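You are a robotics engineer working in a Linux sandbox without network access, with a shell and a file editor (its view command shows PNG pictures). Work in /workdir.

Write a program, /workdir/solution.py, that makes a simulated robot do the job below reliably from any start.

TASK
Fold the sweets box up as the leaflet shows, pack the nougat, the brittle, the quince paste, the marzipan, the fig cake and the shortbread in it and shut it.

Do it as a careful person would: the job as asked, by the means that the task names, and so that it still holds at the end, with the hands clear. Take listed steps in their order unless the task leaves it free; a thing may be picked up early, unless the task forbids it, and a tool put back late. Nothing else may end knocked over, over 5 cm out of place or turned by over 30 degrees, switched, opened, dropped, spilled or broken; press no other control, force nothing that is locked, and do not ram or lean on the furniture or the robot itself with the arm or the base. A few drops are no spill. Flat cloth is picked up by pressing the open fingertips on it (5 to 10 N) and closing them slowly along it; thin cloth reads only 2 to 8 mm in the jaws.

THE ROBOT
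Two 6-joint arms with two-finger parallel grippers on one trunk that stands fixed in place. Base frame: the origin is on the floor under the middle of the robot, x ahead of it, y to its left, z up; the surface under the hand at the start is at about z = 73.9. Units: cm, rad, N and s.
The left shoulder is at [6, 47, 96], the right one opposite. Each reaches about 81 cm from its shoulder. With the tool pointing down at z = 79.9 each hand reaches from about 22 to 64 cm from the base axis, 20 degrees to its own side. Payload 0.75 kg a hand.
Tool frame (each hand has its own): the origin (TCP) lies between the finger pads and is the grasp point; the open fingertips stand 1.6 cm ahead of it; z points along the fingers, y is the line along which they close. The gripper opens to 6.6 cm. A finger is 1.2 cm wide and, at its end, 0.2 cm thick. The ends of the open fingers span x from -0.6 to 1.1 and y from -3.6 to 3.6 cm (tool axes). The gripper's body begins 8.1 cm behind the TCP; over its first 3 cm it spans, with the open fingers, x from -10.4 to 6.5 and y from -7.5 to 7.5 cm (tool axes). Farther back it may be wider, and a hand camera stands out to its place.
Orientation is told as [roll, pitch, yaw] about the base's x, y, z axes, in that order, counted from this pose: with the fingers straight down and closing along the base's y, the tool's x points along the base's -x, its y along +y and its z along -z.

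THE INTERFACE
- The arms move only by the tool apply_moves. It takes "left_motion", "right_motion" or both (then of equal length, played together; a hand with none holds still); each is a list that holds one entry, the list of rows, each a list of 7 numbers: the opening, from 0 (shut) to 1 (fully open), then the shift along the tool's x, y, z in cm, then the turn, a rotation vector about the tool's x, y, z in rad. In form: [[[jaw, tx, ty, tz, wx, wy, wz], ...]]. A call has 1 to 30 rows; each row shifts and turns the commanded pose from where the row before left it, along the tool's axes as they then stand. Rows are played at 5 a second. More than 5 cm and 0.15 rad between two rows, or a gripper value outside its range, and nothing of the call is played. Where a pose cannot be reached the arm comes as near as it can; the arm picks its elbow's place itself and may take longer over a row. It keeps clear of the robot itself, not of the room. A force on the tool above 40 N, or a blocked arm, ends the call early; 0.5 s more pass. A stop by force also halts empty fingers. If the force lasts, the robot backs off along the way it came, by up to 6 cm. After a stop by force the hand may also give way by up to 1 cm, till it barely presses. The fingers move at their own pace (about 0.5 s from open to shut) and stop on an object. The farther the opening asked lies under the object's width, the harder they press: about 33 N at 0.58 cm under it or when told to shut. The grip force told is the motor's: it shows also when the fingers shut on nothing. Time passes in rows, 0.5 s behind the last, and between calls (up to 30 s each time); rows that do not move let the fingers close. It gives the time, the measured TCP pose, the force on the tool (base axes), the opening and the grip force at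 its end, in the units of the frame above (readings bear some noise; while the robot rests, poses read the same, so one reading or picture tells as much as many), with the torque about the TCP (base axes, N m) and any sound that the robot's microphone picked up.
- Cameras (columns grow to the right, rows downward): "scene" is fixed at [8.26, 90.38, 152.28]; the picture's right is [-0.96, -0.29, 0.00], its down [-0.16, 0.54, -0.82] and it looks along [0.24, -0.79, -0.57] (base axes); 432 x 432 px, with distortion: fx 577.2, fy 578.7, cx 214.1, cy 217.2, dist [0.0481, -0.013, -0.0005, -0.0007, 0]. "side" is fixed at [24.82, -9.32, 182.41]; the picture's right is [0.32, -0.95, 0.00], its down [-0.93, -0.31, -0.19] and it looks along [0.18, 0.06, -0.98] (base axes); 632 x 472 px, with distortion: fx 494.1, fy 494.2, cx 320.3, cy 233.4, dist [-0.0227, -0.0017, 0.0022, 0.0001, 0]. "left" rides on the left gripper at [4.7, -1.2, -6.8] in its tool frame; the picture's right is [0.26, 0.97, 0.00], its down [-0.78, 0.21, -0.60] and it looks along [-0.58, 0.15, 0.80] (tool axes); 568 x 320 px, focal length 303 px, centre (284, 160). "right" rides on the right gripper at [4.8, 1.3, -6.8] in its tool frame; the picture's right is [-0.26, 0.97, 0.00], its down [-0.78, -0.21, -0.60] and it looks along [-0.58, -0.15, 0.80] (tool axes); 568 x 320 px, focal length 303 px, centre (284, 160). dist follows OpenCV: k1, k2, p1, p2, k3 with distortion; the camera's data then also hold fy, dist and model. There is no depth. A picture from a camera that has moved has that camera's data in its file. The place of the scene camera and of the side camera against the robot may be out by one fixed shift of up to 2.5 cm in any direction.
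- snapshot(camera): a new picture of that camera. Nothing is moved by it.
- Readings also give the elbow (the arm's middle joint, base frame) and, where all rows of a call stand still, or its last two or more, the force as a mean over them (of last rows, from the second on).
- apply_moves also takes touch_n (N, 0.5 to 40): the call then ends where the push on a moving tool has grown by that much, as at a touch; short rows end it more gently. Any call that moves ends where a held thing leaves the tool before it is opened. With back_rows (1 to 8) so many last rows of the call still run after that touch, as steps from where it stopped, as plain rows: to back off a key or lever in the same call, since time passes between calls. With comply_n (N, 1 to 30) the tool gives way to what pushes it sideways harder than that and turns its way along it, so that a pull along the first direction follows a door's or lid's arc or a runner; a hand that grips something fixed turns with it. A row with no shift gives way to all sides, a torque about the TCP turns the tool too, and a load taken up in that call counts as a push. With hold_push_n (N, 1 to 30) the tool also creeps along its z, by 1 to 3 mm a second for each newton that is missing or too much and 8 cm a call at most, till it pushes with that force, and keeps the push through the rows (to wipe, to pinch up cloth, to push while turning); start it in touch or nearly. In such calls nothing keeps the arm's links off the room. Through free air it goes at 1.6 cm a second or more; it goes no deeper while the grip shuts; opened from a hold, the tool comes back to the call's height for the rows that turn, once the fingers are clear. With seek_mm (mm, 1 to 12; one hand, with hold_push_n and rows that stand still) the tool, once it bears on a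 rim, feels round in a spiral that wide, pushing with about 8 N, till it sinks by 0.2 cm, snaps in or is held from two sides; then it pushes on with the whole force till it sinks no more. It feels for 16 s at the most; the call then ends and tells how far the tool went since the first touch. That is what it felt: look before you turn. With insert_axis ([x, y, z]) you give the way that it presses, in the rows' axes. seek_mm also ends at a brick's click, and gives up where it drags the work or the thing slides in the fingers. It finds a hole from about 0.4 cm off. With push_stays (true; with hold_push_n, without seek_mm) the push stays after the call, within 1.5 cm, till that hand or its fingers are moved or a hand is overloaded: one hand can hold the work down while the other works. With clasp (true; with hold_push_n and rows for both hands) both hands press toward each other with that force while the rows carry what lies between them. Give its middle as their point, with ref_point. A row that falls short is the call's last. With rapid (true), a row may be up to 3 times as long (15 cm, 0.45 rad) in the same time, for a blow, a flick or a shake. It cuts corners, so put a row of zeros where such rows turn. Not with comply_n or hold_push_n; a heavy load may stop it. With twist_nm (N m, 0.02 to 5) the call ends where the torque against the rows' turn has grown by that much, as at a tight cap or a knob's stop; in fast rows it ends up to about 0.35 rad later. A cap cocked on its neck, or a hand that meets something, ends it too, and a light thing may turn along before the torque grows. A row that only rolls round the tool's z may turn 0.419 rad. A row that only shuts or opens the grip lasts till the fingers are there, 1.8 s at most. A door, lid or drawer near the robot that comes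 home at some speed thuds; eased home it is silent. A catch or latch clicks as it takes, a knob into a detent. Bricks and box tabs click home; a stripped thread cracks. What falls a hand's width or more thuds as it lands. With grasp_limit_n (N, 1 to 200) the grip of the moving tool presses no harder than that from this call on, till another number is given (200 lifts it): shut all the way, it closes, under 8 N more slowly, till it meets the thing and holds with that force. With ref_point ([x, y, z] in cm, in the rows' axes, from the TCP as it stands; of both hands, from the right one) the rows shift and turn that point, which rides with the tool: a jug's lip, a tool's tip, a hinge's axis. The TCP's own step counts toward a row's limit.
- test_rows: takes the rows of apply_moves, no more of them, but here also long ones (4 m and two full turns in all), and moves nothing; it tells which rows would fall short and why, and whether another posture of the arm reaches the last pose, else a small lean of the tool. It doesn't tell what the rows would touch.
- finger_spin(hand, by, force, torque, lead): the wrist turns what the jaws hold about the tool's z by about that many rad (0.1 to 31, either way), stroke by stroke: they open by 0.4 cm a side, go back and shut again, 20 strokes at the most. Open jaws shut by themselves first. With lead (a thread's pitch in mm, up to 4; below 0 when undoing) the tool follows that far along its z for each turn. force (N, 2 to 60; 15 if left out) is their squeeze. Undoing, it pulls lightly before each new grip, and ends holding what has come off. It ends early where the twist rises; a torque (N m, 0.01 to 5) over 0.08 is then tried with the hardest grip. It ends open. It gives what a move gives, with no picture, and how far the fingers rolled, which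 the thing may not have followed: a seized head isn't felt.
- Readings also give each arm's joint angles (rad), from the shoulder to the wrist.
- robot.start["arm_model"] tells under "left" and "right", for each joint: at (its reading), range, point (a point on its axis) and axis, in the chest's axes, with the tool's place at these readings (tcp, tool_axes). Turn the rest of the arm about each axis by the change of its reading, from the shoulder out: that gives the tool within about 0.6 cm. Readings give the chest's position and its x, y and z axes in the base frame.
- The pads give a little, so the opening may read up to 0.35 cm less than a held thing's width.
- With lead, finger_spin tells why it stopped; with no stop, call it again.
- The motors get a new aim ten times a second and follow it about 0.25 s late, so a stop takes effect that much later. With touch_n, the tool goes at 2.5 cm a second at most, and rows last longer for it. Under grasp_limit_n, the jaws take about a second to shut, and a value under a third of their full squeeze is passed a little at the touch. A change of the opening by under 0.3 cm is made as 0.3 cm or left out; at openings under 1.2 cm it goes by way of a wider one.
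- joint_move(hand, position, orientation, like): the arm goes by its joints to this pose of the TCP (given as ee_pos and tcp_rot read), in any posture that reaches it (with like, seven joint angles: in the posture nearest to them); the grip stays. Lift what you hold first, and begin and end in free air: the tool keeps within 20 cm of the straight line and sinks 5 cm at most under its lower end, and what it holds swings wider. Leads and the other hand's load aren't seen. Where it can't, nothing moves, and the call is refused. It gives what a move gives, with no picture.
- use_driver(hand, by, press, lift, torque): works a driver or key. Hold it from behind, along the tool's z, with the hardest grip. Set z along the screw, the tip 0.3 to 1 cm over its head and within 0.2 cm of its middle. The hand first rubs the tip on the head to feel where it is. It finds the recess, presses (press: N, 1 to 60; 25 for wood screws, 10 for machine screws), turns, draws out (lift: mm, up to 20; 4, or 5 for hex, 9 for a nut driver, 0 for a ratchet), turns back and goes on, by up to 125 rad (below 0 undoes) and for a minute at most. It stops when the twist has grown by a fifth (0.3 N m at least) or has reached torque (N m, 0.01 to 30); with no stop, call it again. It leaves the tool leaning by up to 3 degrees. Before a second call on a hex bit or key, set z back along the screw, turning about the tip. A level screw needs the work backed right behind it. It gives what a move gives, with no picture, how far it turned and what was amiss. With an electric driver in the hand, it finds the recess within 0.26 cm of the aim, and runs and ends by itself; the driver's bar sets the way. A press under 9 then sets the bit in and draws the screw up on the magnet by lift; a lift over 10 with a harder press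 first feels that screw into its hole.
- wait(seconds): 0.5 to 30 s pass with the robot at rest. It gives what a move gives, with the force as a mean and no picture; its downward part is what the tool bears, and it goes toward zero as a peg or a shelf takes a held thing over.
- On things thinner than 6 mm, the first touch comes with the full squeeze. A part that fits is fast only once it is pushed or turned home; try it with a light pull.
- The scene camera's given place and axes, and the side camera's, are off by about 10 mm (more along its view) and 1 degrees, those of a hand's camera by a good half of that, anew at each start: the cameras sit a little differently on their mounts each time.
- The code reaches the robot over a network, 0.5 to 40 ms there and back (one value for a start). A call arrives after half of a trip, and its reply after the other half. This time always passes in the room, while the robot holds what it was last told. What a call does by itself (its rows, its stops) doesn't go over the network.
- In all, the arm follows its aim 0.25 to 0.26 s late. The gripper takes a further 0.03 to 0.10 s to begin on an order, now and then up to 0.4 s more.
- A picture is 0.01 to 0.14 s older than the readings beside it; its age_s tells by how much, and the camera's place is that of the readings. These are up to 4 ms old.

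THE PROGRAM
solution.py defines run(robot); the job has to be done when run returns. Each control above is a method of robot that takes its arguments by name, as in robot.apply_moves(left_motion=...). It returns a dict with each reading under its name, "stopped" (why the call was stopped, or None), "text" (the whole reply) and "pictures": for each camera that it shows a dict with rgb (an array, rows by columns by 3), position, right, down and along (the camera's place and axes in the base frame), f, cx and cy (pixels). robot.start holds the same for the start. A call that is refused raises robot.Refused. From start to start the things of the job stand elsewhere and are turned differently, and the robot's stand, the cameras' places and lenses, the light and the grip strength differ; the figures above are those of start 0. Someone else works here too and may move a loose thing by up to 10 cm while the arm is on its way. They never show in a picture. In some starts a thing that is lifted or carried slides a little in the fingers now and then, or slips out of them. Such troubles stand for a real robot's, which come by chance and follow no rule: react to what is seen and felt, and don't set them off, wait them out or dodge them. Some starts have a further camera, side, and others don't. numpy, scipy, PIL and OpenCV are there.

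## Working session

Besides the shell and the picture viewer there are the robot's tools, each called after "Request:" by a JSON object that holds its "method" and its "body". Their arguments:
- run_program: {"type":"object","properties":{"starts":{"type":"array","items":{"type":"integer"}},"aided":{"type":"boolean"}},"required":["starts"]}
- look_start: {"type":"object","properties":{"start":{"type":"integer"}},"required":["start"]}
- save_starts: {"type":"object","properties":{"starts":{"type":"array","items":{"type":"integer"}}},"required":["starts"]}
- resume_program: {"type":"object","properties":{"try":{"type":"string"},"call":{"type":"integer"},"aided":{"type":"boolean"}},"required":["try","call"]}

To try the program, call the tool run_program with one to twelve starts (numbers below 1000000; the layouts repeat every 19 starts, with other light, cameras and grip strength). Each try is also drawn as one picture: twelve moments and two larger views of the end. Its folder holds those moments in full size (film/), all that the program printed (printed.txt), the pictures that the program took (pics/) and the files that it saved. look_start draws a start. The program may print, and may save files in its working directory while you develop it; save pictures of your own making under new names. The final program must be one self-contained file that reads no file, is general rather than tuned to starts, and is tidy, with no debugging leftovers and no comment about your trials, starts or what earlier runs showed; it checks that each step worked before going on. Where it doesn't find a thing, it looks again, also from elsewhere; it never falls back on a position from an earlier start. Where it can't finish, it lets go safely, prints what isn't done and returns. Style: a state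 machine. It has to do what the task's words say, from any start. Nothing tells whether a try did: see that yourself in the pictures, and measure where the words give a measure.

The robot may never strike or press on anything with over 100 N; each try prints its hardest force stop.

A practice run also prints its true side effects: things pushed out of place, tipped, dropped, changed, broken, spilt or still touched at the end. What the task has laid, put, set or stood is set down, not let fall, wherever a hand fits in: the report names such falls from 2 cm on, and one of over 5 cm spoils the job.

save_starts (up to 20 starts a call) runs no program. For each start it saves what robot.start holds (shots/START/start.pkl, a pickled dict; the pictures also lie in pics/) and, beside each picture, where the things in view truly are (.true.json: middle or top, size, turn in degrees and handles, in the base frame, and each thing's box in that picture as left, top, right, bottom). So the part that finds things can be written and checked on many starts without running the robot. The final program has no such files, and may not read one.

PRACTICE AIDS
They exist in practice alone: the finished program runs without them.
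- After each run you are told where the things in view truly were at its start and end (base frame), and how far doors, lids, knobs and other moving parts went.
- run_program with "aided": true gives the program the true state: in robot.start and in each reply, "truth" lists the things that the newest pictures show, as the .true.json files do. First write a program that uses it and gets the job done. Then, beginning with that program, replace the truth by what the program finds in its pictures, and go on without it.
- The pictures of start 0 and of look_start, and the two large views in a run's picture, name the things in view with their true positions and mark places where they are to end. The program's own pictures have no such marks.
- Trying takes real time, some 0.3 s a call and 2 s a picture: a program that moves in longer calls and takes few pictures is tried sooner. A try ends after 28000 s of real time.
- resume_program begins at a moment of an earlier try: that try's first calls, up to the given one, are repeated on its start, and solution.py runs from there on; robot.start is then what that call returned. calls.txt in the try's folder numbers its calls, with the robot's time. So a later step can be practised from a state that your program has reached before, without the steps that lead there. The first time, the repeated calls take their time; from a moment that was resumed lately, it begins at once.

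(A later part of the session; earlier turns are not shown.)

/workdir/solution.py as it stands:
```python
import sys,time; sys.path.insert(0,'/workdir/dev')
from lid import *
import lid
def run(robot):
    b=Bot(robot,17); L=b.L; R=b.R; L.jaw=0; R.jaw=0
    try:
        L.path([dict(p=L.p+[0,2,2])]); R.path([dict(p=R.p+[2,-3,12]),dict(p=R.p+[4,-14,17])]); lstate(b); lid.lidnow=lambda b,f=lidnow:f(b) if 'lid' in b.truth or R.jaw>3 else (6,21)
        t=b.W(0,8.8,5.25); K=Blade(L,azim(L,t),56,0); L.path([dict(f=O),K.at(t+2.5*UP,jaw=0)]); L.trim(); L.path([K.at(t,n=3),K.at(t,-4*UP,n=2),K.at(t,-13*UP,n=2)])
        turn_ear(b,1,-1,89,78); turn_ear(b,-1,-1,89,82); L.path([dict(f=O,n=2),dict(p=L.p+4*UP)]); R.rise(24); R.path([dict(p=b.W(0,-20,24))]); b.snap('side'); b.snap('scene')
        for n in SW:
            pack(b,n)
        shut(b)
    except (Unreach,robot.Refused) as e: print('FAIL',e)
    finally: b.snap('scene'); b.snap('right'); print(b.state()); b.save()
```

```bash
cd /workdir; ls runs | tail -40 | tr '\n' ' '; ls runs/070*/ | head -20; for r in 066 067 068 069 070; do echo "== $r"; cat runs/${r}_*/solution.py 2>/dev/null | head -40; cat runs/${r}_*/printed.txt | cut -c1-260 | head -30; done
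```

```text
052_start14 052_start17 053_start17 054_start17 055_start17 056_start17 057_start17 058_start17 059_start17 060_start17 061_start17 062_start17 063_start17 064_start17 065_start17 066_start17 067_start17 068_start17 069_start17 070_start17 071_start17 072_start17 073_start17 074_start17 075_start17 076_start17 077_start17 078_start17 079_start17 080_start17 081_start17 082_start17 083_start17 084_start17 085_start17 086_start17 087_start17 088_start17 089_start17 090_start17 calls.txt
dbg.txt
film
film.png
log.pkl
pics
printed.txt
solution.py
== 066
import sys,time; sys.path.insert(0,'/workdir/dev')
from job import *
def run(robot):
    b=Bot(robot,17); b.snap('scene'); b.snap('right')
    try:
        place(b,(41.5,-24.5),7); side(b,-1); move(b,-1,(35.5,-25.5),15,88); side(b,1)
    except (Unreach,robot.Refused) as e: print('FAIL',e)
    finally: b.snap('scene'); b.snap('right'); print(b.state()); b.save()
place [41.6, -24.5, 74.1] -173.0 0 
right back ear T -0.15 0.05 0.14 tip 0.99 3.17 a 34.6 rest 12.2
scoop 103.7 51.0 [41.6, -24.4, 74.1] -173.0 0 rs=1 rbe=51
spanner 85 (4.24, -0.1, '[41.5, -24.4, 74.1] -173.0 0 rbe=35') (4.26, 57.3, '[41.5, -24.4, 74.1] -173.0 0 rs=57 rbe=56') 20.0 21.5 [41.5, -24.4, 74.1] -173.0 0 rs=22 rbe=51
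overfold ('grip', 0.21, 19, 48.2, 23.4) ('over', 0.21, 13, -0.7, 131.2) ('regrip', 0.19, -5, -1.2, 79.0) ('over', 0.22, 15, 0.0, 137.2) ('press', 0.22, 6, -0.1, 136.3) ('held', 0.22, 3, -0.5, 136.1) ('back', 0.19, -3, -1.3, 89.2) ('regrip', 0.19, 3, -0.9, 88.8
turn (0.19, 0.4) (0.21, 154.4, 79.3) [41.2, -24.5, 74.1] -174.0 0 rs=79 rfe=83 rbe=83 lfe=1
carry [35.5, -25.5, 74.3] -165.0 1 rs=87 rfe=83 rbe=83 lfe=1
left back ear T 0.01 0.17 0.33 tip 3.87 2.66 a 0.3 rest 0.3
left back ear T -0.09 0.05 0.05 tip 0.8 2.91 a 31.4 rest 10.5
scoop 107.7 53.1 [35.6, -25.3, 74.1] -165.0 0 rs=80? rfe=83? rbe=83? lfe=1 lbe=53
spanner 90 (4.24, 0.2, '[35.5, -25.3, 74.1] -165.0 0 rs=80? rfe=83? rbe=83? lfe=1 lbe=54') (4.24, 30.5, '[35.5, -25.3, 74.1] -165.0 0 rs=80? rfe=83? rbe=83? ls=30 lfe=1 lbe=79') -5.4 2.5 [36.0, -25.3, 74.1] -163.0 0 rs=80? rfe=83? rbe=83? ls=2 lfe=1 lbe=53
overfold ('grip', 0.19, 5, 51.9, 2.4) ('over', 0.21, 9, 0.3, 130.6) ('regrip', 0.19, 0, -0.6, 78.9) ('over', 0.5, 19, -1.5, 124.9) ('press', 0.61, 6, -0.4, 122.5) ('held', 0.59, 6, -0.6, 122.8) ('back', 0.19, 0, 0.2, 90.4) ('regrip', 0.35, 7, -4.5, 80.6) ('tur
FAIL jump right [48.4  -8.08 83.41] 9.05 [ 38.63  58.13  30.56  10.15 104.48 -61.43]
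[37.0, -23.5, 74.1] -171.0 0 rs=80? rfe=83 rbe=83? ls=69 lbe=76
== 067
import sys,time; sys.path.insert(0,'/workdir/dev')
from job import *
def run(robot):
    b=Bot(robot,17); b.snap('scene'); b.snap('right')
    try:
        b.L.go(p=b.L.p+[0,10,6]); rpin(b,-2,-2.5); b.snap('left'); fork(b); b.R.rise(12)
    except (Unreach,robot.Refused) as e: print('FAIL',e)
    finally: b.snap('scene'); b.snap('right'); print(b.state()); b.save()
up,low [5.5 9. ] [10.3  4.2] [6. 2.] 6.59 0.1 fw=82 wt=2 iw=76 rs=78 ls=78? rfe=88 lfe=88 []
up,low [7.  7.2] [10.2  4.1] [1. 2.] 4.21 0.0 fw=83 wt=1 iw=76 rs=78 ls=78? rfe=88 lfe=88 []
up,low [6.8 5.8] [10.4  4.5] [5. 8.] 3.66 1.4 fw=85 wt=3 iw=92 rs=78 ls=78? rfe=89 lfe=93 []
up,low [6.7 5.7] [10.5  4.7] [ 1. 12.] 3.71 2.8 fw=87 wt=3 iw=94 rs=79 ls=78? rfe=91 lfe=95 []
up,low [6.6 5.4] [10.5  4.8] [ 0. 15.] 3.73 2.7 fw=88 wt=3 iw=96 rs=80 ls=78? rfe=93 lfe=97 []
up,low [6.6 5.2] [10.5  4.9] [ 1. 15.] 3.74 3.0 fw=90 wt=3 iw=99 rs=81 ls=78? rfe=94 lfe=98 []
up,low [7.2 3.5] [11.1  3.4] [2. 6.] 3.71 1.9 fw=90 wt=10 iw=123 rs=84 ls=78? rfe=90 lfe=90 []
up,low [7.4 2.9] [10.4  2.8] [-4. 16.] 2.78 4.7 fw=90 wt=21 iw=122 rs=85 ls=78? rfe=90 lfe=90? []
up,low [7.8 1.6] [10.8  1.5] [-11.  11.] 2.78 4.3 fw=90 wt=35 iw=124 rs=87 ls=78? rfe=90 lfe=90? []
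up,low [8.2 0.2] [11.1  0.2] [-4. 15.] 2.7 1.8 fw=90 wt=44 iw=124 rs=87 ls=78? rfe=90 lfe=90? []
up,low [8.1 0.3] [10.4  0.3] [5. 1.] 2.1 1.6 fw=90 wt=43 iw=123 rs=87 ls=78? rfe=90 lfe=90? []
up,low [9.2 0.2] [10.2  0.3] [-7. -6.] 0.83 24.9 fw=91 wt=58 iw=122 rs=88 ls=78? rfe=90 lfe=90? []
released [34.3, -13.7, 74.0] 180.0 0 iw=76 rfe=83 wt=27 fw=52 rs=80 lfe=90? rbe=81 lbe=77 ls=78?
[34.2, -13.8, 74.1] 180.0 0 iw=76 rfe=83 wt=27 fw=52 rs=80 lfe=82 rbe=81 lbe=77 ls=78?
== 068
import sys,time; sys.path.insert(0,'/workdir/dev')
from job import *
def run(robot):
    b=Bot(robot,17); b.snap('scene'); b.snap('right'); h=b.L; R=b.R; V=b.B[:,1]; U=b.B[:,0]
    try:
        p=h.p.copy()
        fstate(b,h.path([dict(jaw=1.4,n=2),dict(p=p+3*UP,n=3),dict(jaw=0,n=4)]))
        fstate(b,h.path([dict(p=p+2*UP,f=-8*UP,n=3)])); fstate(b,h.path([dict(p=p+1.2*UP,f=-14*UP,n=3)]))
        fstate(b,h.path([dict(p=p+1.2*UP,f=O,n=3)]))
        R.path([dict(p=R.p+8*UP,n=3)]); Q=lean(V*.94-U*.34,42,U); Q=Q if Q[:,0]@V>0 else Q@Rz(np.pi); t=b.W(6,9.6,5.7)
        R.jump(t+3*UP-2*V,Q); R.path([dict(p=t+1.5*UP)]); R.trim(); fstate(b)
        for P in (10,20,28): fstate(b,R.path([dict(p=t,f=-P*UP,n=3)]))
        fstate(b,R.path([dict(f=O,n=2),dict(p=t+5*UP-8*V)])); release(b,h,4,10); fstate(b)
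    except (Unreach,robot.Refused) as e: print('FAIL',e)
    finally: b.snap('scene'); b.snap('right'); print(b.state()); b.save()
l [-3.3  9.7  2.6] [  6. -18.  -6.] r [-2.  -2.5  0.5] [-0.  1. 17.] 0.8 fw=91 wt=57 iw=122 rs=88 rfe=90 lfe=90? []
l [-3.4  9.7  2.5] [-2. -2.  4.] r [-2.  -2.5  0.5] [-0.  3. 15.] 0.8 fw=91 wt=58 iw=121 rs=88 rfe=90 lfe=90? []
l [-3.4  9.7  2.5] [-2. -1. 21.] r [-2.  -2.5  0.5] [ 0.  3. 15.] 0.8 fw=90 wt=59 iw=120 rs=88 rfe=90 lfe=90? []
l [-3.3  9.7  2.5] [-7.  8.  8.] r [-2.  -2.5  0.5] [-1.  1. 16.] 0.8 fw=90 wt=59 iw=120 rs=88 rfe=90 lfe=90? []
l [-3.4  9.6  2.5] [-4.  5.  8.] r [5.8 9.7 7.1] [ 4.  3. -4.] 0.8 fw=90 wt=59 iw=120 rs=88 ls=88 rfe=90 lfe=90 
l [-3.4  9.7  2.5] [-3.  5.  7.] r [5.6 8.  3.6] [ 1. -0.  2.] 0.8 fw=90 wt=59 iw=120 rs=88 ls=88 rfe=90 lfe=90 []
l [-3.4  9.7  2.5] [-3.  6.  6.] r [5.4 5.8 1.2] [-1. -1.  1.] 0.8 fw=90 wt=59 iw=120 rs=88 ls=88 rfe=90 lfe=90 []
l [-3.4  9.7  2.5] [-4.  4.  6.] r [5.3 5.1 0.5] [ 3.  6. 12.] 0.8 fw=90 wt=59 iw=120 rs=88 ls=88 rfe=90 lfe=90 []
l [-3.3  9.6  2.5] [-3.  4.  7.] r [ 5.8  1.9 10.8] [ 5.  2. -3.] 0.8 fw=90 wt=59 iw=120 rs=88 ls=88 rfe=90 lfe=90 []
l [-3.1  9.7 10.2] [ 0. -1. -4.] r [ 5.7  1.4 10.8] [ 4.  4. -3.] 4.0 fw=52 wt=33 iw=76 rs=80 ls=81 rfe=83 lfe=82 
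[34.5, -13.2, 74.1] 179.0 0 fw=52 iw=76 rfe=83 wt=33 rbe=81? rs=80 lfe=82 lbe=77 ls=81
== 069
import sys,time; sys.path.insert(0,'/workdir/dev')
from job import *
def run(robot):
    b=Bot(robot,17); b.snap('scene'); b.snap('right'); h=b.L; R=b.R; V=b.B[:,1]; U=b.B[:,0]; h.jaw=0
    try:
        K,t=thumb(b)
        fstate(b,h.path([dict(jaw=1.3,n=3)])); fstate(b,h.path([dict(jaw=0,n=3)]))
        fstate(b,R.path([K.at(t,n=3),K.at(t+4*UP-5*V)])); release(b,h,4,10); fstate(b)
    except (Unreach,robot.Refused) as e: print('FAIL',e)
    finally: b.snap('scene'); b.snap('right'); print(b.state()); b.save()
l [-3.3  9.6  2.5] [-4.  3.  6.] r [ 6.1 11.   5.6] [ 0. -3.  3.] 0.82 fw=90 wt=60 iw=120 rs=88 ls=88 rfe=90 lfe=90 []
l [-3.3  9.6  2.5] [-4.  6.  7.] r [ 6.1 10.7  5.1] [ 3.  2. 13.] 0.82 fw=90 wt=60 iw=120 rs=88 ls=88 rfe=90 lfe=90? []
l [-3.3  9.6  2.5] [-6.  6.  4.] r [ 6.1 10.7  5.1] [ 6.  4. 26.] 0.85 fw=90 wt=61 iw=118 rs=88 ls=88 rfe=90 lfe=90? []
l [-3.2  9.7  2.4] [-6.  5.  2.] r [ 6.2 10.7  5. ] [ 8. 10. 35.] 0.9 fw=90 wt=67 iw=113 rs=88 ls=88 rfe=90 lfe=90? []
l [-3.1  9.8  2.2] [-3.  1.  4.] r [ 6.2 10.6  4.9] [ 8. 10. 34.] 1.38 fw=91 wt=78 iw=102 rs=89 ls=89 rfe=90 lfe=90? []
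l [-3.2  9.6  2.2] [-7.  8. -1.] r [ 6.  10.7  4.9] [ 7.  6. 34.] 0.93 fw=90 wt=78 iw=102 rs=89 ls=89 rfe=90 lfe=90? []
l [-3.1  9.7  2.2] [-0. -2.  5.] r [5.7 6.8 9.7] [ 4.  3. -3.] 0.85 fw=90 wt=78 iw=102 rs=89 ls=89 rfe=90 lfe=90? []
l [-2.9 10.2  8.5] [ 1. -1. -3.] r [5.6 6.7 9.8] [ 4.  3. -4.] 3.95 fw=90 wt=72 iw=107 rs=88 ls=88 rfe=90 lfe=90? 
[34.4, -13.6, 74.1] 179.0 0 wt=72 iw=107 fw=90 rfe=90 ls=88 rs=88 lbe=77 lfe=90? rbe=81?
== 070
import sys,time; sys.path.insert(0,'/workdir/dev')
from job import *
def run(robot):
    b=Bot(robot,17); b.snap('scene'); b.snap('right'); h=b.L; R=b.R; V=b.B[:,1]; U=b.B[:,0]
    try:
        R.path([dict(p=R.p+[0,-12,5])])
        K=Blade(h,-V,56,0); t=b.W(-1,8.7,5.25)
        h.path([dict(p=h.p+[0,4,4],jaw=0)]); h.path([K.at(t+2*UP)]); h.trim(); fstate(b,h.path([K.at(t,n=3),K.at(t,-4*UP,n=2)]))
        for P in (12,20,27):
            r=h.path([K.at(t,-P*UP,n=3)]); fstate(b,r)
        print(r['text'])
        fstate(b,h.path([K.at(t,n=3),K.at(t+4*UP+3*V)]))
    except (Unreach,robot.Refused) as e: print('FAIL',e)
    finally: b.snap('scene'); b.snap('right'); print(b.state()); b.save()
l [-0.9  8.7  5.5] [-3.  3.  9.] r [ 5.6 -5.3 15.4] [ 3.  1. -2.] 0.0 fw=90 wt=72 iw=107 rs=88 ls=88 rfe=90 lfe=90 []
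l [-0.9  8.8  5.4] [ 0. -2. 17.] r [ 5.6 -5.3 15.4] [ 2.  1. -3.] 0.0 fw=90 wt=76 iw=102 rs=89 ls=89 rfe=90 lfe=90 []
l [-1.1  8.7  5.4] [ 0. -3. 28.] r [ 5.7 -5.3 15.4] [ 2.  1. -3.] 0.0 fw=89 wt=82 iw=97 rs=89 ls=89 rfe=90 lfe=90 ['heard: click, click']
l [-1.1  8.8  5.3] [ 1. -4. 38.] r [ 5.7 -5.3 15.4] [ 2.  1. -2.] 0.0 fw=90 wt=92 iw=89 rs=89 ls=89 rfe=90 lfe=90 []
time_s: 517.8
left_ee_pos: [33.61, -3.07, 79.8]
left_tcp_rot: [-0.869, -0.114, -0.068]
left_force: [0.7, -3.7, 38.2]
left_torque: [-0.54, 0.55, 0.27]
left_opening: 0.0
left_finger_force: 19.6
left_joint angles: [0.906, 0.709, 0.0, 1.698, 1.632, 0.476, -0.661]
left_elbow: [20.79, 28.1, 114.9]
right_ee_pos: [40.47, -20.51, 90.37]
right_tcp_rot: [1.037, -0.028, 0.016]
right_force: [1.7, 0.6, -2.3]
right_torque: [-0.04, -0.05, -0.11]
right_opening: 0.0
right_finger_force: 19.5
right_joint angles: [0.264, 0.328, 0.0, 2.066, 1.356, 1.018, -0.723]
right_elbow: [20.8, -43.0, 122.48]
left joints allow a turn about the tool's z of: [2.269, -3.665]
chest position: [-0.03, -0.01, 96.0]
chest axes: [[1.0, 0.0, 0.0004], [0.0, 1.0, 0.0001], [-0.0004, -0.0001, 1.0]]
l [-0.8 11.4  8.9] [ 3. -5. -4.] r [ 5.7 -5.7 15.4] [ 2.  1. -2.] 0.0 fw=89 wt=91 iw=88 rs=89 ls=89 rfe=90 lfe=90 []
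[34.3, -13.3, 74.1] 179.0 0 wt=91 iw=88 fw=89 rfe=90 ls=89 rs=89 lbe=77 lfe=90
```

```bash
cd /workdir; for r in 062 064 065 085 086 088 090; do echo "== $r"; cat runs/${r}_*/solution.py 2>/dev/null | sed -n '4,30p' | grep -v "except\|finally\|try:" | cut -c1-330; cat runs/${r}_*/printed.txt | cut -c1-230 | head -24; done
```

```text
== 062
    b=Bot(robot,17); b.snap('scene'); b.snap('right')
        crease(b,b.ang('front wall'),(34,-13),0); rpin(b,-2,-2.5); b.snap('left'); fork(b); b.R.rise(12)
[37.9, -25.7, 74.1] 179.0 0 rbe=81 rs=79 iw=1 lbe=77 ls=79 rfe=83 wt=1
Traceback (most recent call last):
  File "solution.py", line 6, in run
    crease(b,b.ang('front wall'),(34,-13),0); rpin(b,-2,-2.5); b.snap('left'); fork(b); b.R.rise(12)
    ~~~~~~^^^^^^^^^^^^^^^^^^^^^^^^^^^^^^^^^^
  File "/workdir/dev/job.py", line 190, in crease
    for sg in (1,-1): m.append(h.margin([at(f0,62)]+rollw()))
                                         ~~^^^^^^^
  File "/workdir/dev/job.py", line 186, in at
    c_,B_=pose or (c,B); V=B_[:,1]; (v,z),_=chain(fw,psi-fw,s); d=V*cs(psi)[0]+UP*cs(psi)[1]; n=-V*cs(psi)[1]+UP*cs(psi)[0]
                                                     ~~~^~~
TypeError: unsupported operand type(s) for -: 'int' and 'NoneType'
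== 064
    b=Bot(robot,17); b.snap('scene'); b.snap('right')
        b.L.go(p=b.L.p+[0,18,3]); crease(b,35,(34,-13),0); rpin(b,-2,-2.5); b.snap('left'); fork(b); b.R.rise(12)
grip 0.24 [37.8, -25.7, 74.1] 179.0 0 rbe=81 rs=79 iw=16 lbe=77? ls=79 rfe=83 wt=14 fw=28 lfe=81
rolled 0.19 [-3. -3.  5.] [37.8, -27.2, 74.1] -179.0 0 rbe=81 rs=79 iw=131 lbe=77? ls=79 rfe=83 wt=9 fw=2 lfe=81
back [37.7, -26.4, 74.4] 178.0 1 rbe=81 rs=79 iw=74 lbe=77? ls=79 rfe=83 wt=2 fw=23 lfe=81
creased [34.0, -13.4, 74.1] 180.0 0 rbe=81 rs=79 iw=74 lbe=77? ls=79 rfe=83 wt=1 fw=22 lfe=81
fork [-3.3 11.6  5.3] [-7. 18. 14.] 4.9 2.1 [34.1, -13.4, 74.0] 180.0 0 rbe=81 rs=79 iw=102 lbe=77? ls=79? rfe=83 wt=4 fw=42 lfe=81 None []
fork [-3.2  8.8  6.9] [-4. 10. 20.] 4.66 1.4 [34.3, -13.7, 74.0] 180.0 0 rbe=81 rs=78 iw=57 lbe=77? ls=79? rfe=87 wt=-2 fw=79 lfe=87 None []
fork [-3.2  8.1  6.8] [-2.  8. 23.] 4.61 3.9 [34.3, -13.7, 74.0] 180.0 0 rbe=81 rs=78 iw=56 lbe=77? ls=79? rfe=89 wt=-2 fw=86 lfe=88 None []
fork [-3.2  8.4  6.2] [-6. 12. 33.] 4.53 23.4 [34.3, -13.7, 74.0] 180.0 0 rbe=81 rs=78 iw=74 lbe=77? ls=79? rfe=87 fw=80 lfe=87 None []
fork [-3.3  7.7  5.8] [-6. 14. 37.] 4.51 23.2 [34.3, -13.7, 74.0] 180.0 0 rbe=81 rs=78 iw=74 lbe=77? ls=79? rfe=89 fw=89 lfe=89 None []
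fork [-3.3  7.7  5.8] [ 1. -3. 36.] 4.51 23.1 [34.3, -13.7, 74.0] 180.0 0 rbe=81 rs=78 iw=75 lbe=77? ls=79? rfe=89 fw=88 lfe=89 None []
released [34.3, -13.7, 74.0] 180.0 0 rbe=81 rs=78 iw=76 lbe=77 ls=79? rfe=83 wt=2 fw=49 lfe=89?
[34.3, -13.7, 74.1] 180.0 0 rbe=81 rs=78 iw=76 lbe=77 ls=79? rfe=83 wt=2 fw=49 lfe=82
== 065
    b=Bot(robot,17); b.snap('scene'); b.snap('right')
        b.L.go(p=b.L.p+[0,10,6]); rpin(b,-2,-2.5); b.snap('left'); fork(b); b.R.rise(12)
fork [-2.9  8.1  6.5] [-2.  6.  2.] 6.59 0.1 [34.3, -13.7, 74.0] 180.0 0 iw=76 rfe=87 wt=2 fw=79 rs=78 rbe=81 lfe=86 lbe=77? ls=78? None []
fork [-3.3  8.7  5.6] [2. 0. 2.] 4.19 0.1 [34.3, -13.7, 74.0] 180.0 0 iw=80 rfe=87 wt=2 fw=81 rs=78 rbe=81 lfe=87 lbe=77? ls=78? None []
fork [-3.2  8.5  4.9] [-4.  1. 12.] 3.81 2.9 [34.3, -13.7, 74.0] 180.0 0 iw=94 rfe=96 wt=3 fw=87 rs=79 rbe=81 lfe=99 lbe=77? ls=78? None []
fork [-3.2  8.2  4.9] [-9.  9. 25.] 3.66 0.0 [34.3, -13.7, 74.0] 180.0 0 iw=92 rfe=103 wt=7 fw=92 rs=82 rbe=81 lfe=107 lbe=77? ls=78? None []
fork [-3.2  8.1  4.9] [ 2. -5.  6.] 3.66 0.1 [34.3, -13.7, 74.0] 180.0 0 iw=94 rfe=102 wt=7 fw=92 rs=82 rbe=81 lfe=104 lbe=77? ls=78? stopped in row 4 (left hand): the force on the tool passed its limit at 42 N (the readings are f
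fork [-3.1  8.3  4.9] [-0.  1.  1.] 4.45 0.1 [34.6, -14.2, 74.0] 180.0 0 iw=100 rfe=89 wt=4 fw=89 rs=81 rbe=81 lfe=89 lbe=77? ls=78? stopped in row 5 (left hand): the force on the tool passed its limit at 40 N (the readings are fr
released [34.6, -14.2, 74.0] 180.0 0 iw=77 rfe=84 wt=1 fw=52 rs=80 rbe=81 lfe=82 lbe=77? ls=78?
[34.6, -14.2, 74.1] 180.0 0 iw=76 rfe=83 wt=1 fw=52 rs=80 rbe=81 lfe=82 lbe=77 ls=78?
== 085
def run(robot):
    b=Bot(robot,17); L=b.L; R=b.R; L.jaw=0; R.jaw=0
        L.path([dict(p=L.p+[0,2,2])]); R.path([dict(p=R.p+[2,-3,12]),dict(p=R.p+[4,-14,17])]); lstate(b); lid.lidnow=lambda b,f=lidnow:f(b) if 'lid' in b.truth else (6,21); shut(b)
l [-0.7 11.5  9.5] [ 2. -4. -4.] r [ 5.7 -4.1 28. ] [ 3.  1. -2.] [ 33.4 -15.2] 18 be=21 la=9 wt=89 rbe=82 lbe=78 
l [-0.3 10.4  3.7] [-2.  5.  1.] r [ 5.6 -4.1 28.2] [ 2.  1. -1.] [ 33.4 -15.2] 18 be=6 la=21 wt=89 rbe=82 lbe=78 
l [-0.3 10.2  3.2] [-5. 14.  6.] r [ -0.9 -14.6   4.8] [  8. -18.  -1.] [ 34.2 -14.2] 23 be=49 la=34 rlw=93 wt=79 rbe=82 lbe=80 []
l [-0.3 10.   3.2] [-2.  4. -0.] r [-0.7 -7.4  6.4] [ 2. -2. -2.] [ 33.7 -14.4] 20 be=90 la=64 rlw=93 llw=93 lf=81 wt=73 rbe=90 lbe=90 []
l [-0.2 10.   3.2] [-2.  3.  1.] r [-0.7 -8.1  6.2] [0. 1. 0.] [ 33.7 -14.4] 20 be=89 la=65 rlw=93 llw=93 lf=81 wt=73 rbe=90? lbe=90? []
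l [-0.2  8.9  5.3] [-0.  1.  5.] r [-0.6 -8.2  6.2] [ 1. -0. -0.] [ 33.7 -14.4] 20 be=90 la=64 rlw=93 llw=93 lf=81 wt=73 rbe=90? lbe=90? 
l [-0.2  8.9  5.3] [-1.  1.  6.] r [-0.6 -8.1  6. ] [-3. -2.  2.] [ 33.7 -14.4] 20 be=90 la=69 rlw=93 llw=93 lf=83 wt=73 rbe=90? lbe=90? []
l [-0.1  8.9  5.3] [-1.  1.  6.] r [-0.5 -8.2  6.1] [-7. -8. 14.] [ 33.7 -14.4] 20 be=91 la=71 rlw=93 llw=93 lf=87 wt=73 rbe=90? lbe=90? []
l [-0.  10.6  7. ] [ 3. -6. -3.] r [-0.8 -8.2  6. ] [-2. -2.  3.] [ 33.7 -14. ] 21 be=90 la=71 rlw=93 llw=93 lf=84 wt=73 rbe=90? lbe=90? 
l [-0.  10.6  7. ] [ 2. -6. -3.] r [-0.9 -8.2  5.3] [-5. -3.  8.] [ 33.7 -14. ] 21 be=91 la=83 rlw=93 llw=93 lf=62 wt=73 rbe=90? lbe=90? []
l [-0.2  7.2  5.9] [-0. -1.  8.] r [-1.  -8.1  5. ] [-2. -1.  2.] [ 33.8 -14. ] 21 be=90 la=88 rlw=93 llw=93? lf=20 wt=73 rbe=90? lbe=90? []
l [-0.2  7.2  5.8] [ 4. -7. 14.] r [-1.  -8.1  5. ] [-3. -2.  2.] [ 33.7 -14. ] 21 be=91 la=88 rlw=93 llw=93? lf=17 wt=73 rbe=90? lbe=90? []
l [-0.3  7.1  5.4] [ 3. -8. 20.] r [-0.9 -8.7  5. ] [-1. -1.  0.] [ 33.5 -13.5] 21 be=90 la=89 rlw=93 llw=93 lf=-38 wt=74 rbe=90? lbe=90? []
l [-0.2  7.2  5.4] [ 4. -8. 20.] r [ -1.2 -10.5  17. ] [ 0.  0. -4.] [ 33.5 -13.5] 21 be=90 la=89 rlw=93 llw=93 lf=-39 wt=74 rbe=90? lbe=90? 
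l [ 0.8 11.8 13.4] [ 1. -3. -2.] r [ -1.3 -11.3  17.2] [ 1.  0. -2.] [ 33.  -12.8] 23 be=55 la=56 rlw=93 llw=93 lf=-4 wt=74 rbe=90? lbe=90? []
[33.0, -12.8, 74.1] -157.0 0 wt=74 fw=90 iw=105 rs=89? ls=89? rbe=90? lbe=90? bw=55 l=56 rlw=93 lf=-4 llw=93
== 086
def run(robot):
    b=Bot(robot,17); L=b.L; R=b.R; L.jaw=0; R.jaw=0
        L.path([dict(p=L.p+[0,2,2])]); R.path([dict(p=R.p+[2,-3,12]),dict(p=R.p+[4,-14,17])]); lstate(b); lid.lidnow=lambda b,f=lidnow:f(b) if 'lid' in b.truth or R.jaw>3 else (6,21); shut(b)
l [-0.7 11.5  9.6] [ 2. -4. -4.] r [ 5.7 -4.1 28.1] [ 3.  1. -2.] [ 33.4 -15.2] 18 be=21 la=9 wt=89 rbe=82 lbe=78 
l [ 0.1 10.4  1.1] [-1.  4.  2.] r [ 5.6 -4.1 28.3] [ 2.  1. -1.] [ 33.4 -15.2] 18 be=6 la=21 wt=89 rbe=82 lbe=78 
l [0.1 9.9 1. ] [-0.  3.  3.] r [  0.1 -15.    2. ] [ 2. -3.  2.] [ 33.3 -14.8] 19 be=23 la=51 llw=93 wt=89 rbe=82 lbe=78 []
l [0.1 9.8 0.6] [-4. 10.  8.] r [  0.2 -14.5   4.9] [  9. -18.  -1.] [ 33.6 -14.2] 21 be=50 la=40 llw=93 wt=80 rbe=82 lbe=80 []
l [0.1 9.7 0.6] [-7. 14. 10.] r [ -1.3 -12.2   6.6] [  4. -23.   6.] [ 34.4 -13.7] 26 be=97 la=45 llw=93? wt=76 rbe=118 lbe=118 []
l [0.  9.9 0.6] [-5. 13.  9.] r [ -1.4 -12.5   6.2] [  6. -19.   4.] [ 34.5 -13.8] 26 be=96 la=45 llw=93? wt=76 rbe=118? lbe=119 []
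l [ 0.2 -3.8 17.5] [-2.  5.  0.] r [ -1.2 -15.2   6.7] [-2. -1.  2.] [31.3 -7.6] 24 be=65 la=33 rlw=93 llw=93 lf=92 wt=76 rbe=87 lbe=87 []
FAIL box moved
[31.3, -7.4, 74.1] -156.0 0 wt=76 fw=90? iw=103? rs=88? ls=88 rbe=87 lbe=87 bw=64 l=33 llw=93 lf=91 rlw=93
== 088
def run(robot):
    b=Bot(robot,17); L=b.L; R=b.R; L.jaw=0; R.jaw=0
        L.path([dict(p=L.p+[0,2,2])]); R.path([dict(p=R.p+[2,-3,12]),dict(p=R.p+[4,-14,17])]); lstate(b); lid.lidnow=lambda b,f=lidnow:f(b) if 'lid' in b.truth or R.jaw>3 else (6,21)
        t=b.W(0,8.8,5.25); K=Blade(L,azim(L,t),56,0); L.path([dict(f=O),K.at(t+2.5*UP,jaw=0)]); L.trim(); L.path([K.at(t,n=3),K.at(t,-4*UP,n=2),K.at(t,-13*UP,n=2)])
        turn_ear(b,1,-1,89,78); turn_ear(b,-1,-1,89,82); shut(b)
l [-0.7 11.5  9.6] [ 2. -4. -4.] r [ 5.7 -4.1 28.1] [ 3.  1. -2.] [ 33.4 -15.2] 18 be=21 la=9 wt=89 rbe=82 lbe=78 
turn (0.19, 77.9) (0.19, 165.2, 89.1) [33.4, -15.2, 74.0] -162.0 0 wt=89 fw=89 iw=90 rs=89 ls=89 rbe=82? lbe=92 bw=6 llw=93
turn (0.19, 81.8) (0.19, 164.1, 89.1) [33.4, -15.2, 74.1] -162.0 0 wt=89 fw=89 iw=90 rs=90 ls=89 rbe=93 lbe=92? bw=6 llw=93? rlw=93
l [-0.1  9.   5.1] [ 1. -4. 12.] r [-5.9 -9.6  9.1] [-0.  0. -3.] [ 33.4 -15.1] 18 be=6 la=21 rlw=93 llw=93? wt=89 rbe=93 lbe=92? 
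l [-0.1  8.9  5.1] [ 0. -2. 13.] r [ -0.  -15.1   4.6] [-3. -2.  3.] [ 33.3 -15. ] 18 be=35 la=35 rlw=93? llw=93 wt=89 rbe=93 lbe=92 []
l [-0.1  8.9  5.1] [ 0. -1. 14.] r [  0.3 -10.7   4.7] [ 4. -2. -2.] [ 33.3 -15. ] 18 be=87 la=32 rlw=93? llw=93 wt=89 rbe=93 lbe=92 []
l [-0.1  8.9  5.1] [ 1.  0. 15.] r [ 0.2 -7.5  6.2] [ 1. -3. -3.] [ 33.3 -15. ] 18 be=90 la=64 rlw=93? llw=93? lf=81 wt=89 rbe=93 lbe=93 []
l [-0.2  8.   8.2] [ 2. -4. -5.] r [  0.2 -14.    5.8] [ 1. -1. -1.] [31.4 -9.3] 18 be=68 la=54 rlw=93? llw=93 lf=81? wt=88 rbe=93 lbe=92 []
FAIL box moved
[31.4, -9.3, 75.6] -162.0 9 wt=88 fw=89 iw=91 rs=90? ls=89? rbe=93 lbe=92 bw=75 llw=93 rlw=93? l=54 lf=81?
== 090
def run(robot):
    b=Bot(robot,17); L=b.L; R=b.R; L.jaw=0; R.jaw=0
        L.path([dict(p=L.p+[0,2,2])]); R.path([dict(p=R.p+[2,-3,12]),dict(p=R.p+[4,-14,17])]); lstate(b); lid.lidnow=lambda b,f=lidnow:f(b) if 'lid' in b.truth or R.jaw>3 else (6,21)
        t=b.W(0,8.8,5.25); K=Blade(L,azim(L,t),56,0); L.path([dict(f=O),K.at(t+2.5*UP,jaw=0)]); L.trim(); L.path([K.at(t,n=3),K.at(t,-4*UP,n=2),K.at(t,-13*UP,n=2)])
        turn_ear(b,1,-1,89,78); turn_ear(b,-1,-1,89,82); L.path([dict(f=O,n=2),dict(p=L.p+4*UP)]); R.rise(24); R.path([dict(p=b.W(0,-20,24))]); b.snap('side'); b.snap('scene')
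        for n in SW:
            pack(b,n)
        shut(b)
l [-0.7 11.5  9.6] [ 2. -4. -4.] r [ 5.7 -4.1 28.2] [ 3.  1. -2.] [ 33.4 -15.2] 18 be=21 la=9 wt=89 rbe=82 lbe=78 
turn (0.19, 78.4) (0.19, 164.9, 89.2) [33.4, -15.2, 74.0] -162.0 0 wt=89 fw=89 iw=90 rs=89 ls=89 rbe=82? lbe=92 bw=6 llw=93
turn (0.19, 81.7) (0.19, 164.1, 89.1) [33.3, -15.2, 74.1] -162.0 0 wt=89 fw=89 iw=90 rs=90 ls=89 rbe=93 lbe=92? bw=6 llw=93? rlw=93
nougat 39 20 0 3.7 3.9 0 3.7 18 [-2.  8.  3.] [-5.1 -3.5  1.2] 0 [ 33.3 -15.2]
brittle 39 20 0 2.94 3.3 1 2.9 19 [-5.  9.  4.] [-0.2 -4.7  1.2] 0 [ 33.3 -15.2]
quince paste 39 40 0 3.66 3.7 1 3.66 2 [-3.  6.  1.] [ 4.5 -2.7  1.2] 0 [ 33.3 -15.2]
marzipan 12 10 0 3.47 4.8 0 3.47 2 [-4.  9.  7.] [-0.   4.5  1.2] 0 [ 33.3 -15.2]
fig cake 15 15 0 4.54 3.7 1 4.54 0 [-2.  6.  4.] [5.1 4.9 1.2] 90 [ 33.3 -15.2]
shortbread 12 10 0 3.94 5.1 1 3.94 2 [-2.  4.  3.] [-5.3  4.2  1.2] 0 [ 33.3 -15.2]
l [-0.1  8.7  5.1] [ 0.  2. 19.] r [ -0.  -19.8  23.9] [ 0. -0. -0.] [ 33.3 -15.2] 18 be=6 la=22 rlw=93? llw=93 lf=81 wt=89 rbe=93? lbe=92? 
l [-0.   8.7  5.1] [-0.  0. 17.] r [  0.4 -10.3   5. ] [ 4. -4.  2.] [ 33.3 -15.2] 18 be=91 la=34 rlw=93? llw=93 lf=81? wt=89 rbe=93 lbe=92 []
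l [-0.1  8.5  5.1] [ 1.  0. 17.] r [ 0.1 -7.6  6.1] [ 0. -1. -1.] [ 33.3 -15.1] 18 be=90 la=66 rlw=93? llw=93? lf=81 wt=89 rbe=93 lbe=92 []
l [-0.3 13.3  7. ] [ 2. -4. -5.] r [ 0.2 -7.9  6. ] [ 1.  0. -1.] [ 33.1 -14.7] 18 be=90 la=69 rlw=93? llw=93? lf=81 wt=89 rbe=93 lbe=92 []
l [ 0.   8.  10.3] [-3.  6.  2.] r [ 0.3 -7.9  6. ] [ 1. -2.  1.] [ 33.1 -14.7] 18 be=90 la=69 rlw=93? llw=93? lf=99 wt=89 rbe=93 lbe=92 []
l [-0.2  8.4  8.3] [ 0. -0.  2.] r [ 0.2 -7.8  5.7] [-3. -3.  2.] [ 33.1 -14.7] 18 be=89 la=77 rlw=93? llw=93? lf=99 wt=89 rbe=93 lbe=92 []
l [-0.2  8.7  6.1] [0. 0. 2.] r [ 0.2 -7.8  5.1] [-3. -1.  3.] [ 33.1 -14.7] 18 be=89 la=87 rlw=93? llw=93? lf=92 wt=89 rbe=93 lbe=92 []
l [-0.3 12.   8. ] [ 1. -5. -3.] r [ 0.2 -7.8  5.1] [-3. -2.  3.] [ 33.1 -14.7] 18 be=89 la=87 rlw=93? llw=93? lf=92 wt=89 rbe=93 lbe=92 []
l [-0.2 12.   8.1] [ 2. -5. -4.] r [ 0.2 -7.7  5.1] [-3. -3.  3.] [ 33.1 -14.7] 18 be=89 la=87 rlw=93? llw=93? lf=92 wt=89 rbe=93 lbe=92 []
l [-0.2  7.7  4.7] [ 1. -1.  3.] r [ 0.1 -7.5  5. ] [-2. -1.  0.] [ 33.1 -14.7] 18 be=90 la=91 rlw=93? llw=93 lf=90 wt=89 rbe=93 lbe=93 []
l [-0.3  7.7  4.6] [ 3. -5.  9.] r [ 0.1 -7.5  5. ] [-2. -2.  1.] [ 33.1 -14.7] 18 be=90 la=91 rlw=93? llw=93 lf=90? wt=89 rbe=93 lbe=93 []
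l [-0.3  7.7  4.6] [ 3. -8. 16.] r [ 0.1 -7.8  5. ] [-2. -2.  1.] [ 33.  -14.5] 18 be=90 la=91 rlw=93? llw=93 lf=90? wt=89 rbe=95 lbe=93 []
l [-0.3  7.8  4.6] [ 3. -8. 17.] r [-0.1 -9.7 16.9] [ 1.  0. -4.] [ 33.  -14.5] 18 be=90 la=91 rlw=93 llw=93 lf=90? wt=89 rbe=95? lbe=93? 
l [-0.3 13.1 13.4] [ 1. -4. -3.] r [ 0.1 -9.7 17.1] [ 1.  1. -3.] [ 33.  -14.5] 18 be=88 la=90 rlw=93? llw=93 lf=89 wt=89 rbe=91 lbe=91 []
[33.0, -14.5, 74.0] -162.0 0 wt=89 fw=89 iw=90 rs=90? ls=90? rbe=91 lbe=91 bw=87 llw=93 rlw=93 lf=89 l=90
```

```bash
cd /workdir; for r in 060 063 071 073 078 079 080 081 082; do echo "== $r"; cat runs/${r}_*/solution.py 2>/dev/null | sed -n '3,30p' | grep -v "except\|finally\|try:\|def run" | cut -c1-360; cat runs/${r}_*/printed.txt | cut -c1-210 | grep -v "^l \[" | head -9; done
```

```text
== 060
    b=Bot(robot,17); b.snap('scene'); b.snap('right')
        lpin(b,4,18,8); b.snap('right'); turn_ear(b,-1,1,88,-18); unpin(b)
        K=enter(b,1,(35,-15),0); rpin(b,-2,-2.5); b.snap('left'); curl(b,K); fork(b); b.R.rise(12)
turn (0.19, -17.1) (0.22, 154.4, 86.6) [43.7, -20.8, 74.1] -175.0 0 rfe=83 rs=80 lfe=81 ls=81 rbe=81
carry [35.4, -15.2, 74.2] 179.0 1 rfe=83 rs=80 lfe=81 ls=87 rbe=81 lbe=77
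lifted [('sweets box', [34.8, -14.6, 76.7]), ('inner wall', [34.4, 3.6, 76.6])]
enter [35.5, -15.8, 74.3] -176.0 2 rfe=83 fw=3 wt=2 rs=80 iw=2 lfe=81 ls=81 rbe=81 lbe=77
curl
 (array([-4.3, 13.7,  6.6]), array([-3.,  6.,  1.]), '[35.5, -16.1, 74.0] -176.0 0 rfe=83 fw=54 wt=7 rs=80 iw=6 lfe=81 ls=81 rbe=81 lbe=77')
 (array([-4.1,  8.5,  5.7]), array([-5., 13.,  6.]), '[35.5, -16.1, 74.0] -176.0 0 rfe=150 fw=103 wt=5 rs=72 iw=2 lfe=81 ls=81 rbe=81 lbe=77')
 [35.5, -16.1, 74.0] -176.0 0 rfe=150 fw=49 wt=1 rs=71 iw=1 lfe=81 ls=70 rbe=81 lbe=77
fork [-4.4  9.3  5.7] [-2. 10.  6.] 4.58 0.0 [35.5, -16.1, 74.0] -176.0 0 rfe=148 fw=104 wt=12 rs=70 iw=8 lfe=81 ls=70 rbe=81 lbe=77 None []
== 063
    b=Bot(robot,17); b.snap('scene'); b.snap('right')
        crease(b,35,(34,-13),0); rpin(b,-2,-2.5); b.snap('left'); fork(b); b.R.rise(12)
FAIL it found no way there; nothing moved
[37.9, -25.7, 74.1] 179.0 0 rbe=81 rs=79 iw=1 lbe=77 ls=79 rfe=83 wt=1
== 071
    b=Bot(robot,17); b.snap('scene'); b.snap('right'); L=b.L; R=b.R; G=(30.5,-5)
    def look(): b.snap('scene'); b.snap('left'); b.snap('right')
        L.path([dict(p=L.p+[0,16,7])]); R.rise(14)
        tip(b,centre(G,25),25)
        R.path([dict(p=R.p+[8,-12,14])]); look()
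        at=front(b,L,z=2); grab(b,L,at); look(); print(L.opening(),b.state())
        lift_part(b,-1,55,122,14)
        slide(b,L,at,centre(G,6),6); look()
        lift_part(b,1,62,122,14)
        slide(b,L,at,centre(G,12),12); look()
        lift_part(b,0,0,115,0)
tipped 1.26 [ 1. -0. 10.] [33.6, -25.4, 83.7] -177.0 73 wt=80 fw=90 iw=100 lfe=90 lbe=88 ls=89 rs=89 bw=73
tip [34.5, -13.7, 74.0] -156.0 0 wt=77 fw=90 iw=102 lfe=90? lbe=80 ls=89 rs=89 bw=21 rbe=81
0.83 [34.5, -13.5, 74.0] -156.0 0 wt=77 fw=90 iw=103 lfe=90? lbe=80 ls=89 rs=89 bw=21 rbe=81 l=9?
lift -1 ('grip', 0.19, 0.4) ('top', 0.21, 121.3) ('rest', 3.01, 63.8) [34.5, -13.5, 74.0] -156.0 0 wt=77? fw=90? iw=103? lfe=90? lbe=80? ls=89? rs=89? bw=21? rbe=81? l=10? rlw=64?
lift 1 ('grip', 0.19, 0.2) ('top', 0.21, 120.9) ('rest', 2.99, 63.6) [31.8, -14.7, 74.0] -173.0 0 wt=77? fw=90? iw=104? lfe=90? lbe=78? ls=89? rs=89? bw=21? rbe=81? l=10? rlw=64? lf=-1? llw=64?
lift 0 ('grip', 0.19, -0.3) ('top', 0.21, 113.2) ('rest', 2.99, 59.4) [32.2, -14.5, 74.1] -168.0 0 wt=77? fw=90? iw=104? lfe=90? lbe=79? ls=89? rs=89? bw=21? rbe=81? l=11? rlw=64? lf=59? llw=64?
[32.2, -14.5, 74.1] -168.0 0 wt=77 fw=90 iw=104 lfe=90? lbe=79 ls=89 rs=89 bw=21? rbe=81? l=11 rlw=64? lf=59 llw=64?
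== 073
    b=Bot(robot,17); L=b.L; R=b.R; G=(30.5,-5); L.jaw=0
    def look(): b.snap('scene'); b.snap('right')
        R.path([dict(p=R.p+[0,-3,12])]); look(); at=front(b,L,z=2)
        slide(b,L,at,centre(G,11),11); look()
        press_part(b,1,79,11,r=2.8,top=139)
        slide(b,L,at,centre(G,20),20); look()
        press_part(b,-1,79,11,r=2.8,top=139)
        slide(b,L,at,centre(G,14),14); look()
        lid_up(b,87); look()
        raise_lid(b)
        release(b,L,3,7.5); click(b); shut(b)
press 1 ('grip', 0.19, 3, 3.06, 78.6) ('over', 0.19, 5, 1.96, 137.3) ('press', 0.72, 16, 0.77, 162.0) ('held', 0.74, 16, 0.76, 162.2) ('rest', 2.5, -3, 11.88, 93.3)
press -1 ('grip', 0.19, 3, 2.91, 78.4) ('over', 0.19, 13, 1.83, 139.4) ('press', 0.72, 26, 0.64, 163.5) ('held', 0.74, 27, 0.64, 163.6) ('rest', 2.5, -3, 11.99, 92.9)
FAIL right [31.46 16.69 84.63] 4.02 [60.17 65.15 26.11 26.86 67.8  32.42]
[32.8, 13.2, 74.0] -159.0 0 wt=52? iw=80? fw=34? lfe=102? ls=87? rs=74 lbe=78? rbe=140 lf=81 llw=78 l=70 rlw=78 bw=58 rfe=97
== 078
    b=Bot(robot,17); L=b.L; R=b.R; G=(30.5,-5); L.jaw=0; R.jaw=0
    def look(): b.snap('scene'); b.snap('right')
        look(); L.path([dict(p=L.p+[0,15,8])]); tip(b,centre(G,25),25)
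        R.path([dict(p=R.p+[8,-8,14])]); look(); at=front(b,L,z=2); grab(b,L,at); look(); be=lidnow(b); print(be,b.state())
        lift_part(b,-1,55,122,14,be=be); slide(b,L,at,centre(G,6),6); look()
        lift_part(b,1,62,122,14,be=be); slide(b,L,at,centre(G,12),12); look()
        press_part(b,0,0,0,be=be); look()
        press_part(b,1,64,11)
        slide(b,L,at,centre(G,20),20); look()
        press_part(b,-1,64,11)
        slide(b,L,at,centre(G,14),14); look()
        release(b,L,3,7.5); lstate(b); L.path([dict(p=L.p+[0,4,4],jaw=0)])
        t=b.W(0,0,.3); K=Blade(L,azim(L,t),30,0); L.jump(**K.at(t+9*UP)); L.path([K.at(t+3*UP)]); L.trim(); L.path([K.at(t,n=3),K.at(t,-8*UP,n=2)])
        lid_up(b,92); L.path([K.at(t,n=2),K.at(t+9*UP)]); shut(b)
tipped 0.19 [0. 0. 2.] [33.4, -24.9, 83.2] -177.0 39 wt=91 fw=89 iw=88 rfe=90 lfe=90 lbe=77? ls=89? rs=89 rbe=81 bw=15
tip [34.7, -13.9, 74.1] -155.0 0 wt=91 fw=89 iw=88 rfe=90 lfe=90 lbe=77? ls=89 rs=90 rbe=81
[34.6, -13.8, 74.1] -155.0 0 wt=91 fw=90 iw=90 rfe=90 lfe=90 lbe=77 ls=89 rs=90 rbe=81?
Traceback (most recent call last):
  File "solution.py", line 8, in run
== 079
    b=Bot(robot,17); L=b.L; R=b.R; G=(30.5,-5); L.jaw=0; R.jaw=0
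    def look(): b.snap('scene'); b.snap('right')
        look(); L.path([dict(p=L.p+[0,15,8])]); tip(b,centre(G,25),25)
        R.path([dict(p=R.p+[8,-8,14])]); look(); at=front(b,L,z=2); grab(b,L,at); look(); be=lidnow(b); print(be,b.state())
        lift_part(b,-1,55,122,14,be=be); slide(b,L,at,centre(G,6),6); look()
        lift_part(b,1,62,122,14,be=be); slide(b,L,at,centre(G,12),12); look()
        press_part(b,0,0,0,be=be); look()
        press_part(b,1,64,11)
        slide(b,L,at,centre(G,20),20); look()
        press_part(b,-1,64,11)
        slide(b,L,at,centre(G,14),14); look()
        release(b,L,3,7.5); lstate(b); L.path([dict(p=L.p+[0,4,4],jaw=0)])
        t=b.W(0,0,.3); K=Blade(L,azim(L,t),30,0); L.jump(**K.at(t+9*UP)); L.path([K.at(t+3*UP)]); L.trim(); L.path([K.at(t,n=3),K.at(t,-8*UP,n=2)])
        lid_up(b,92); L.path([K.at(t,n=2),K.at(t+9*UP)]); shut(b)
tipped 0.93 [0. 0. 5.] [34.2, -20.1, 85.0] 180.0 78 wt=74 fw=90 iw=106 lfe=90 lbe=88 ls=88 rs=89 bw=66
tip [34.6, -14.3, 74.0] -156.0 0 wt=73 fw=90 iw=106 lfe=90? lbe=78 ls=88 rs=89 bw=20 rbe=81
(21, 9) [34.6, -14.1, 74.1] -156.0 0 wt=73 fw=90 iw=107 lfe=90? lbe=78 ls=88 rs=89 bw=20 rbe=81
lift -1 ('grip', 0.19, 0.2) ('top', 0.21, 121.3) ('rest', 2.99, 64.8) [34.7, -14.1, 74.0] -156.0 0 wt=73? fw=90? iw=107? lfe=90? lbe=78? ls=88? rs=89? bw=20? rbe=81? rlw=65? lf=-1? l=12?
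FAIL jump right [ 51.59 -45.35  86.56] 0.55 [-13.53  66.14  36.4   43.57 126.43 150.92]
[32.2, -14.4, 74.1] -172.0 0 wt=73 fw=90 iw=107 lfe=90? lbe=78 ls=88 rs=89 bw=20? rbe=81? rlw=65? lf=-1 l=12
== 080
    b=Bot(robot,17); L=b.L; R=b.R; G=(30.5,-5); L.jaw=0; be=(20,10)
    def look(): b.snap('scene'); b.snap('right')
        look(); click(b); L.path([dict(p=L.p+[0,3,6])]); look(); at=front(b,L,z=2); grab(b,L,at); slide(b,L,at,centre(G,14),14); look(); print(b.state())
        lift_part(b,-1,76,126,14,be=be); lift_part(b,1,80,128,14,be=be); look()
        press_part(b,0,0,0,be=be); look()
        press_part(b,1,64,9.5); look()
        press_part(b,-1,64,11); look()
        release(b,L,3,7.5); lstate(b); L.path([dict(p=L.p+[0,4,4],jaw=0)])
        t=b.W(0,0,.3); K=Blade(L,azim(L,t),30,0); L.jump(**K.at(t+9*UP)); L.path([K.at(t+3*UP)]); L.trim(); L.path([K.at(t,n=3),K.at(t,-8*UP,n=2)])
        lid_up(b,92); L.path([K.at(t,n=2),K.at(t+9*UP)]); shut(b)
[33.3, -14.3, 74.1] -164.0 0 wt=84 fw=90 ls=89 iw=96 lbe=78 rs=89 rbe=81 bw=18
lift -1 ('grip', 0.19, 0.2) ('top', 0.3, 118.2) ('rest', 3.01, 62.7) [33.4, -14.2, 74.1] -165.0 0 wt=80? fw=90? ls=89? iw=101? lbe=78? rs=89? rbe=81? bw=18? rlw=63? lf=1? l=1?
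lift 1 ('grip', 0.0, 1.6) ('top', 0.0, 1.4) ('rest', 3.01, 1.4) [32.6, -14.4, 74.0] -167.0 0 wt=79? fw=90? ls=89? iw=101? lbe=78? rs=89? rbe=81? bw=18? rlw=63? lf=1? l=1? llw=1?
FAIL missed
[32.6, -14.5, 74.0] -167.0 0 wt=79 fw=90 ls=89 iw=101 lbe=78? rs=89 rbe=81? bw=18? rlw=63? lf=1 l=1 llw=1? lfe=90
== 081
    b=Bot(robot,17); L=b.L; R=b.R; G=(30.5,-5); L.jaw=0
    def look(): b.snap('scene'); b.snap('side'); b.snap('right')
        R.path([dict(jaw=5),dict(p=R.p+[0,-3,0])]); R.path([dict(p=R.p+[0,-3,12])]); look(); release(b,L,3,7.5); L.path([dict(p=L.p+[0,4,4],jaw=0)])
        t=b.W(0,1,.3); K=Blade(L,azim(L,t),30,0)
        def pin(): L.jump(**K.at(t+9*UP)); L.path([K.at(t+3*UP)]); L.trim(); L.path([K.at(t,n=3),K.at(t,-12*UP,n=2)]); look()
        pin(); print(lidnow(b)); lift_part(b,1,84,130,14.5,r=1.9); look(); print(lidnow(b))
        press_part(b,0,0,0,be=lidnow(b)); look()
        press_part(b,1,63,9.5); look()
        press_part(b,-1,63,11); look()
        lid_up(b,92); L.path([K.at(t,n=2),K.at(t+9*UP)]); look(); click(b); shut(b)
(15.671725504841211, 0.0)
FAIL jump right [ 53.08 -47.61  81.57] 0.57 [-21.15  69.99  45.22  56.04 116.49 139.97]
[32.6, -14.4, 74.0] -167.0 0 iw=101 fw=90 wt=78 lfe=90? ls=89 rs=89 lf=1 lbe=78 rbe=81 bw=15
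== 082
import lid
    b=Bot(robot,17); L=b.L; R=b.R; L.jaw=0
        lstate(b); R.path([dict(jaw=0)]); K,t=thumb(b,5.5,11.2,64)
        for i in range(2): L.path([dict(jaw=1.3,n=4)])
        fstate(b); release(b,L,3,7.5); fstate(b); R.path([K.at(t,n=3),K.at(t+4*UP-2*b.B[:,1])]); R.rise(26); lstate(b)
        click(b); shut(b)
FAIL it found no way there; nothing moved
[33.1, -14.7, 74.0] -166.0 0 iw=108 wt=72 fw=90 ls=88 rs=88 lf=81 lbe=78 rbe=82
```

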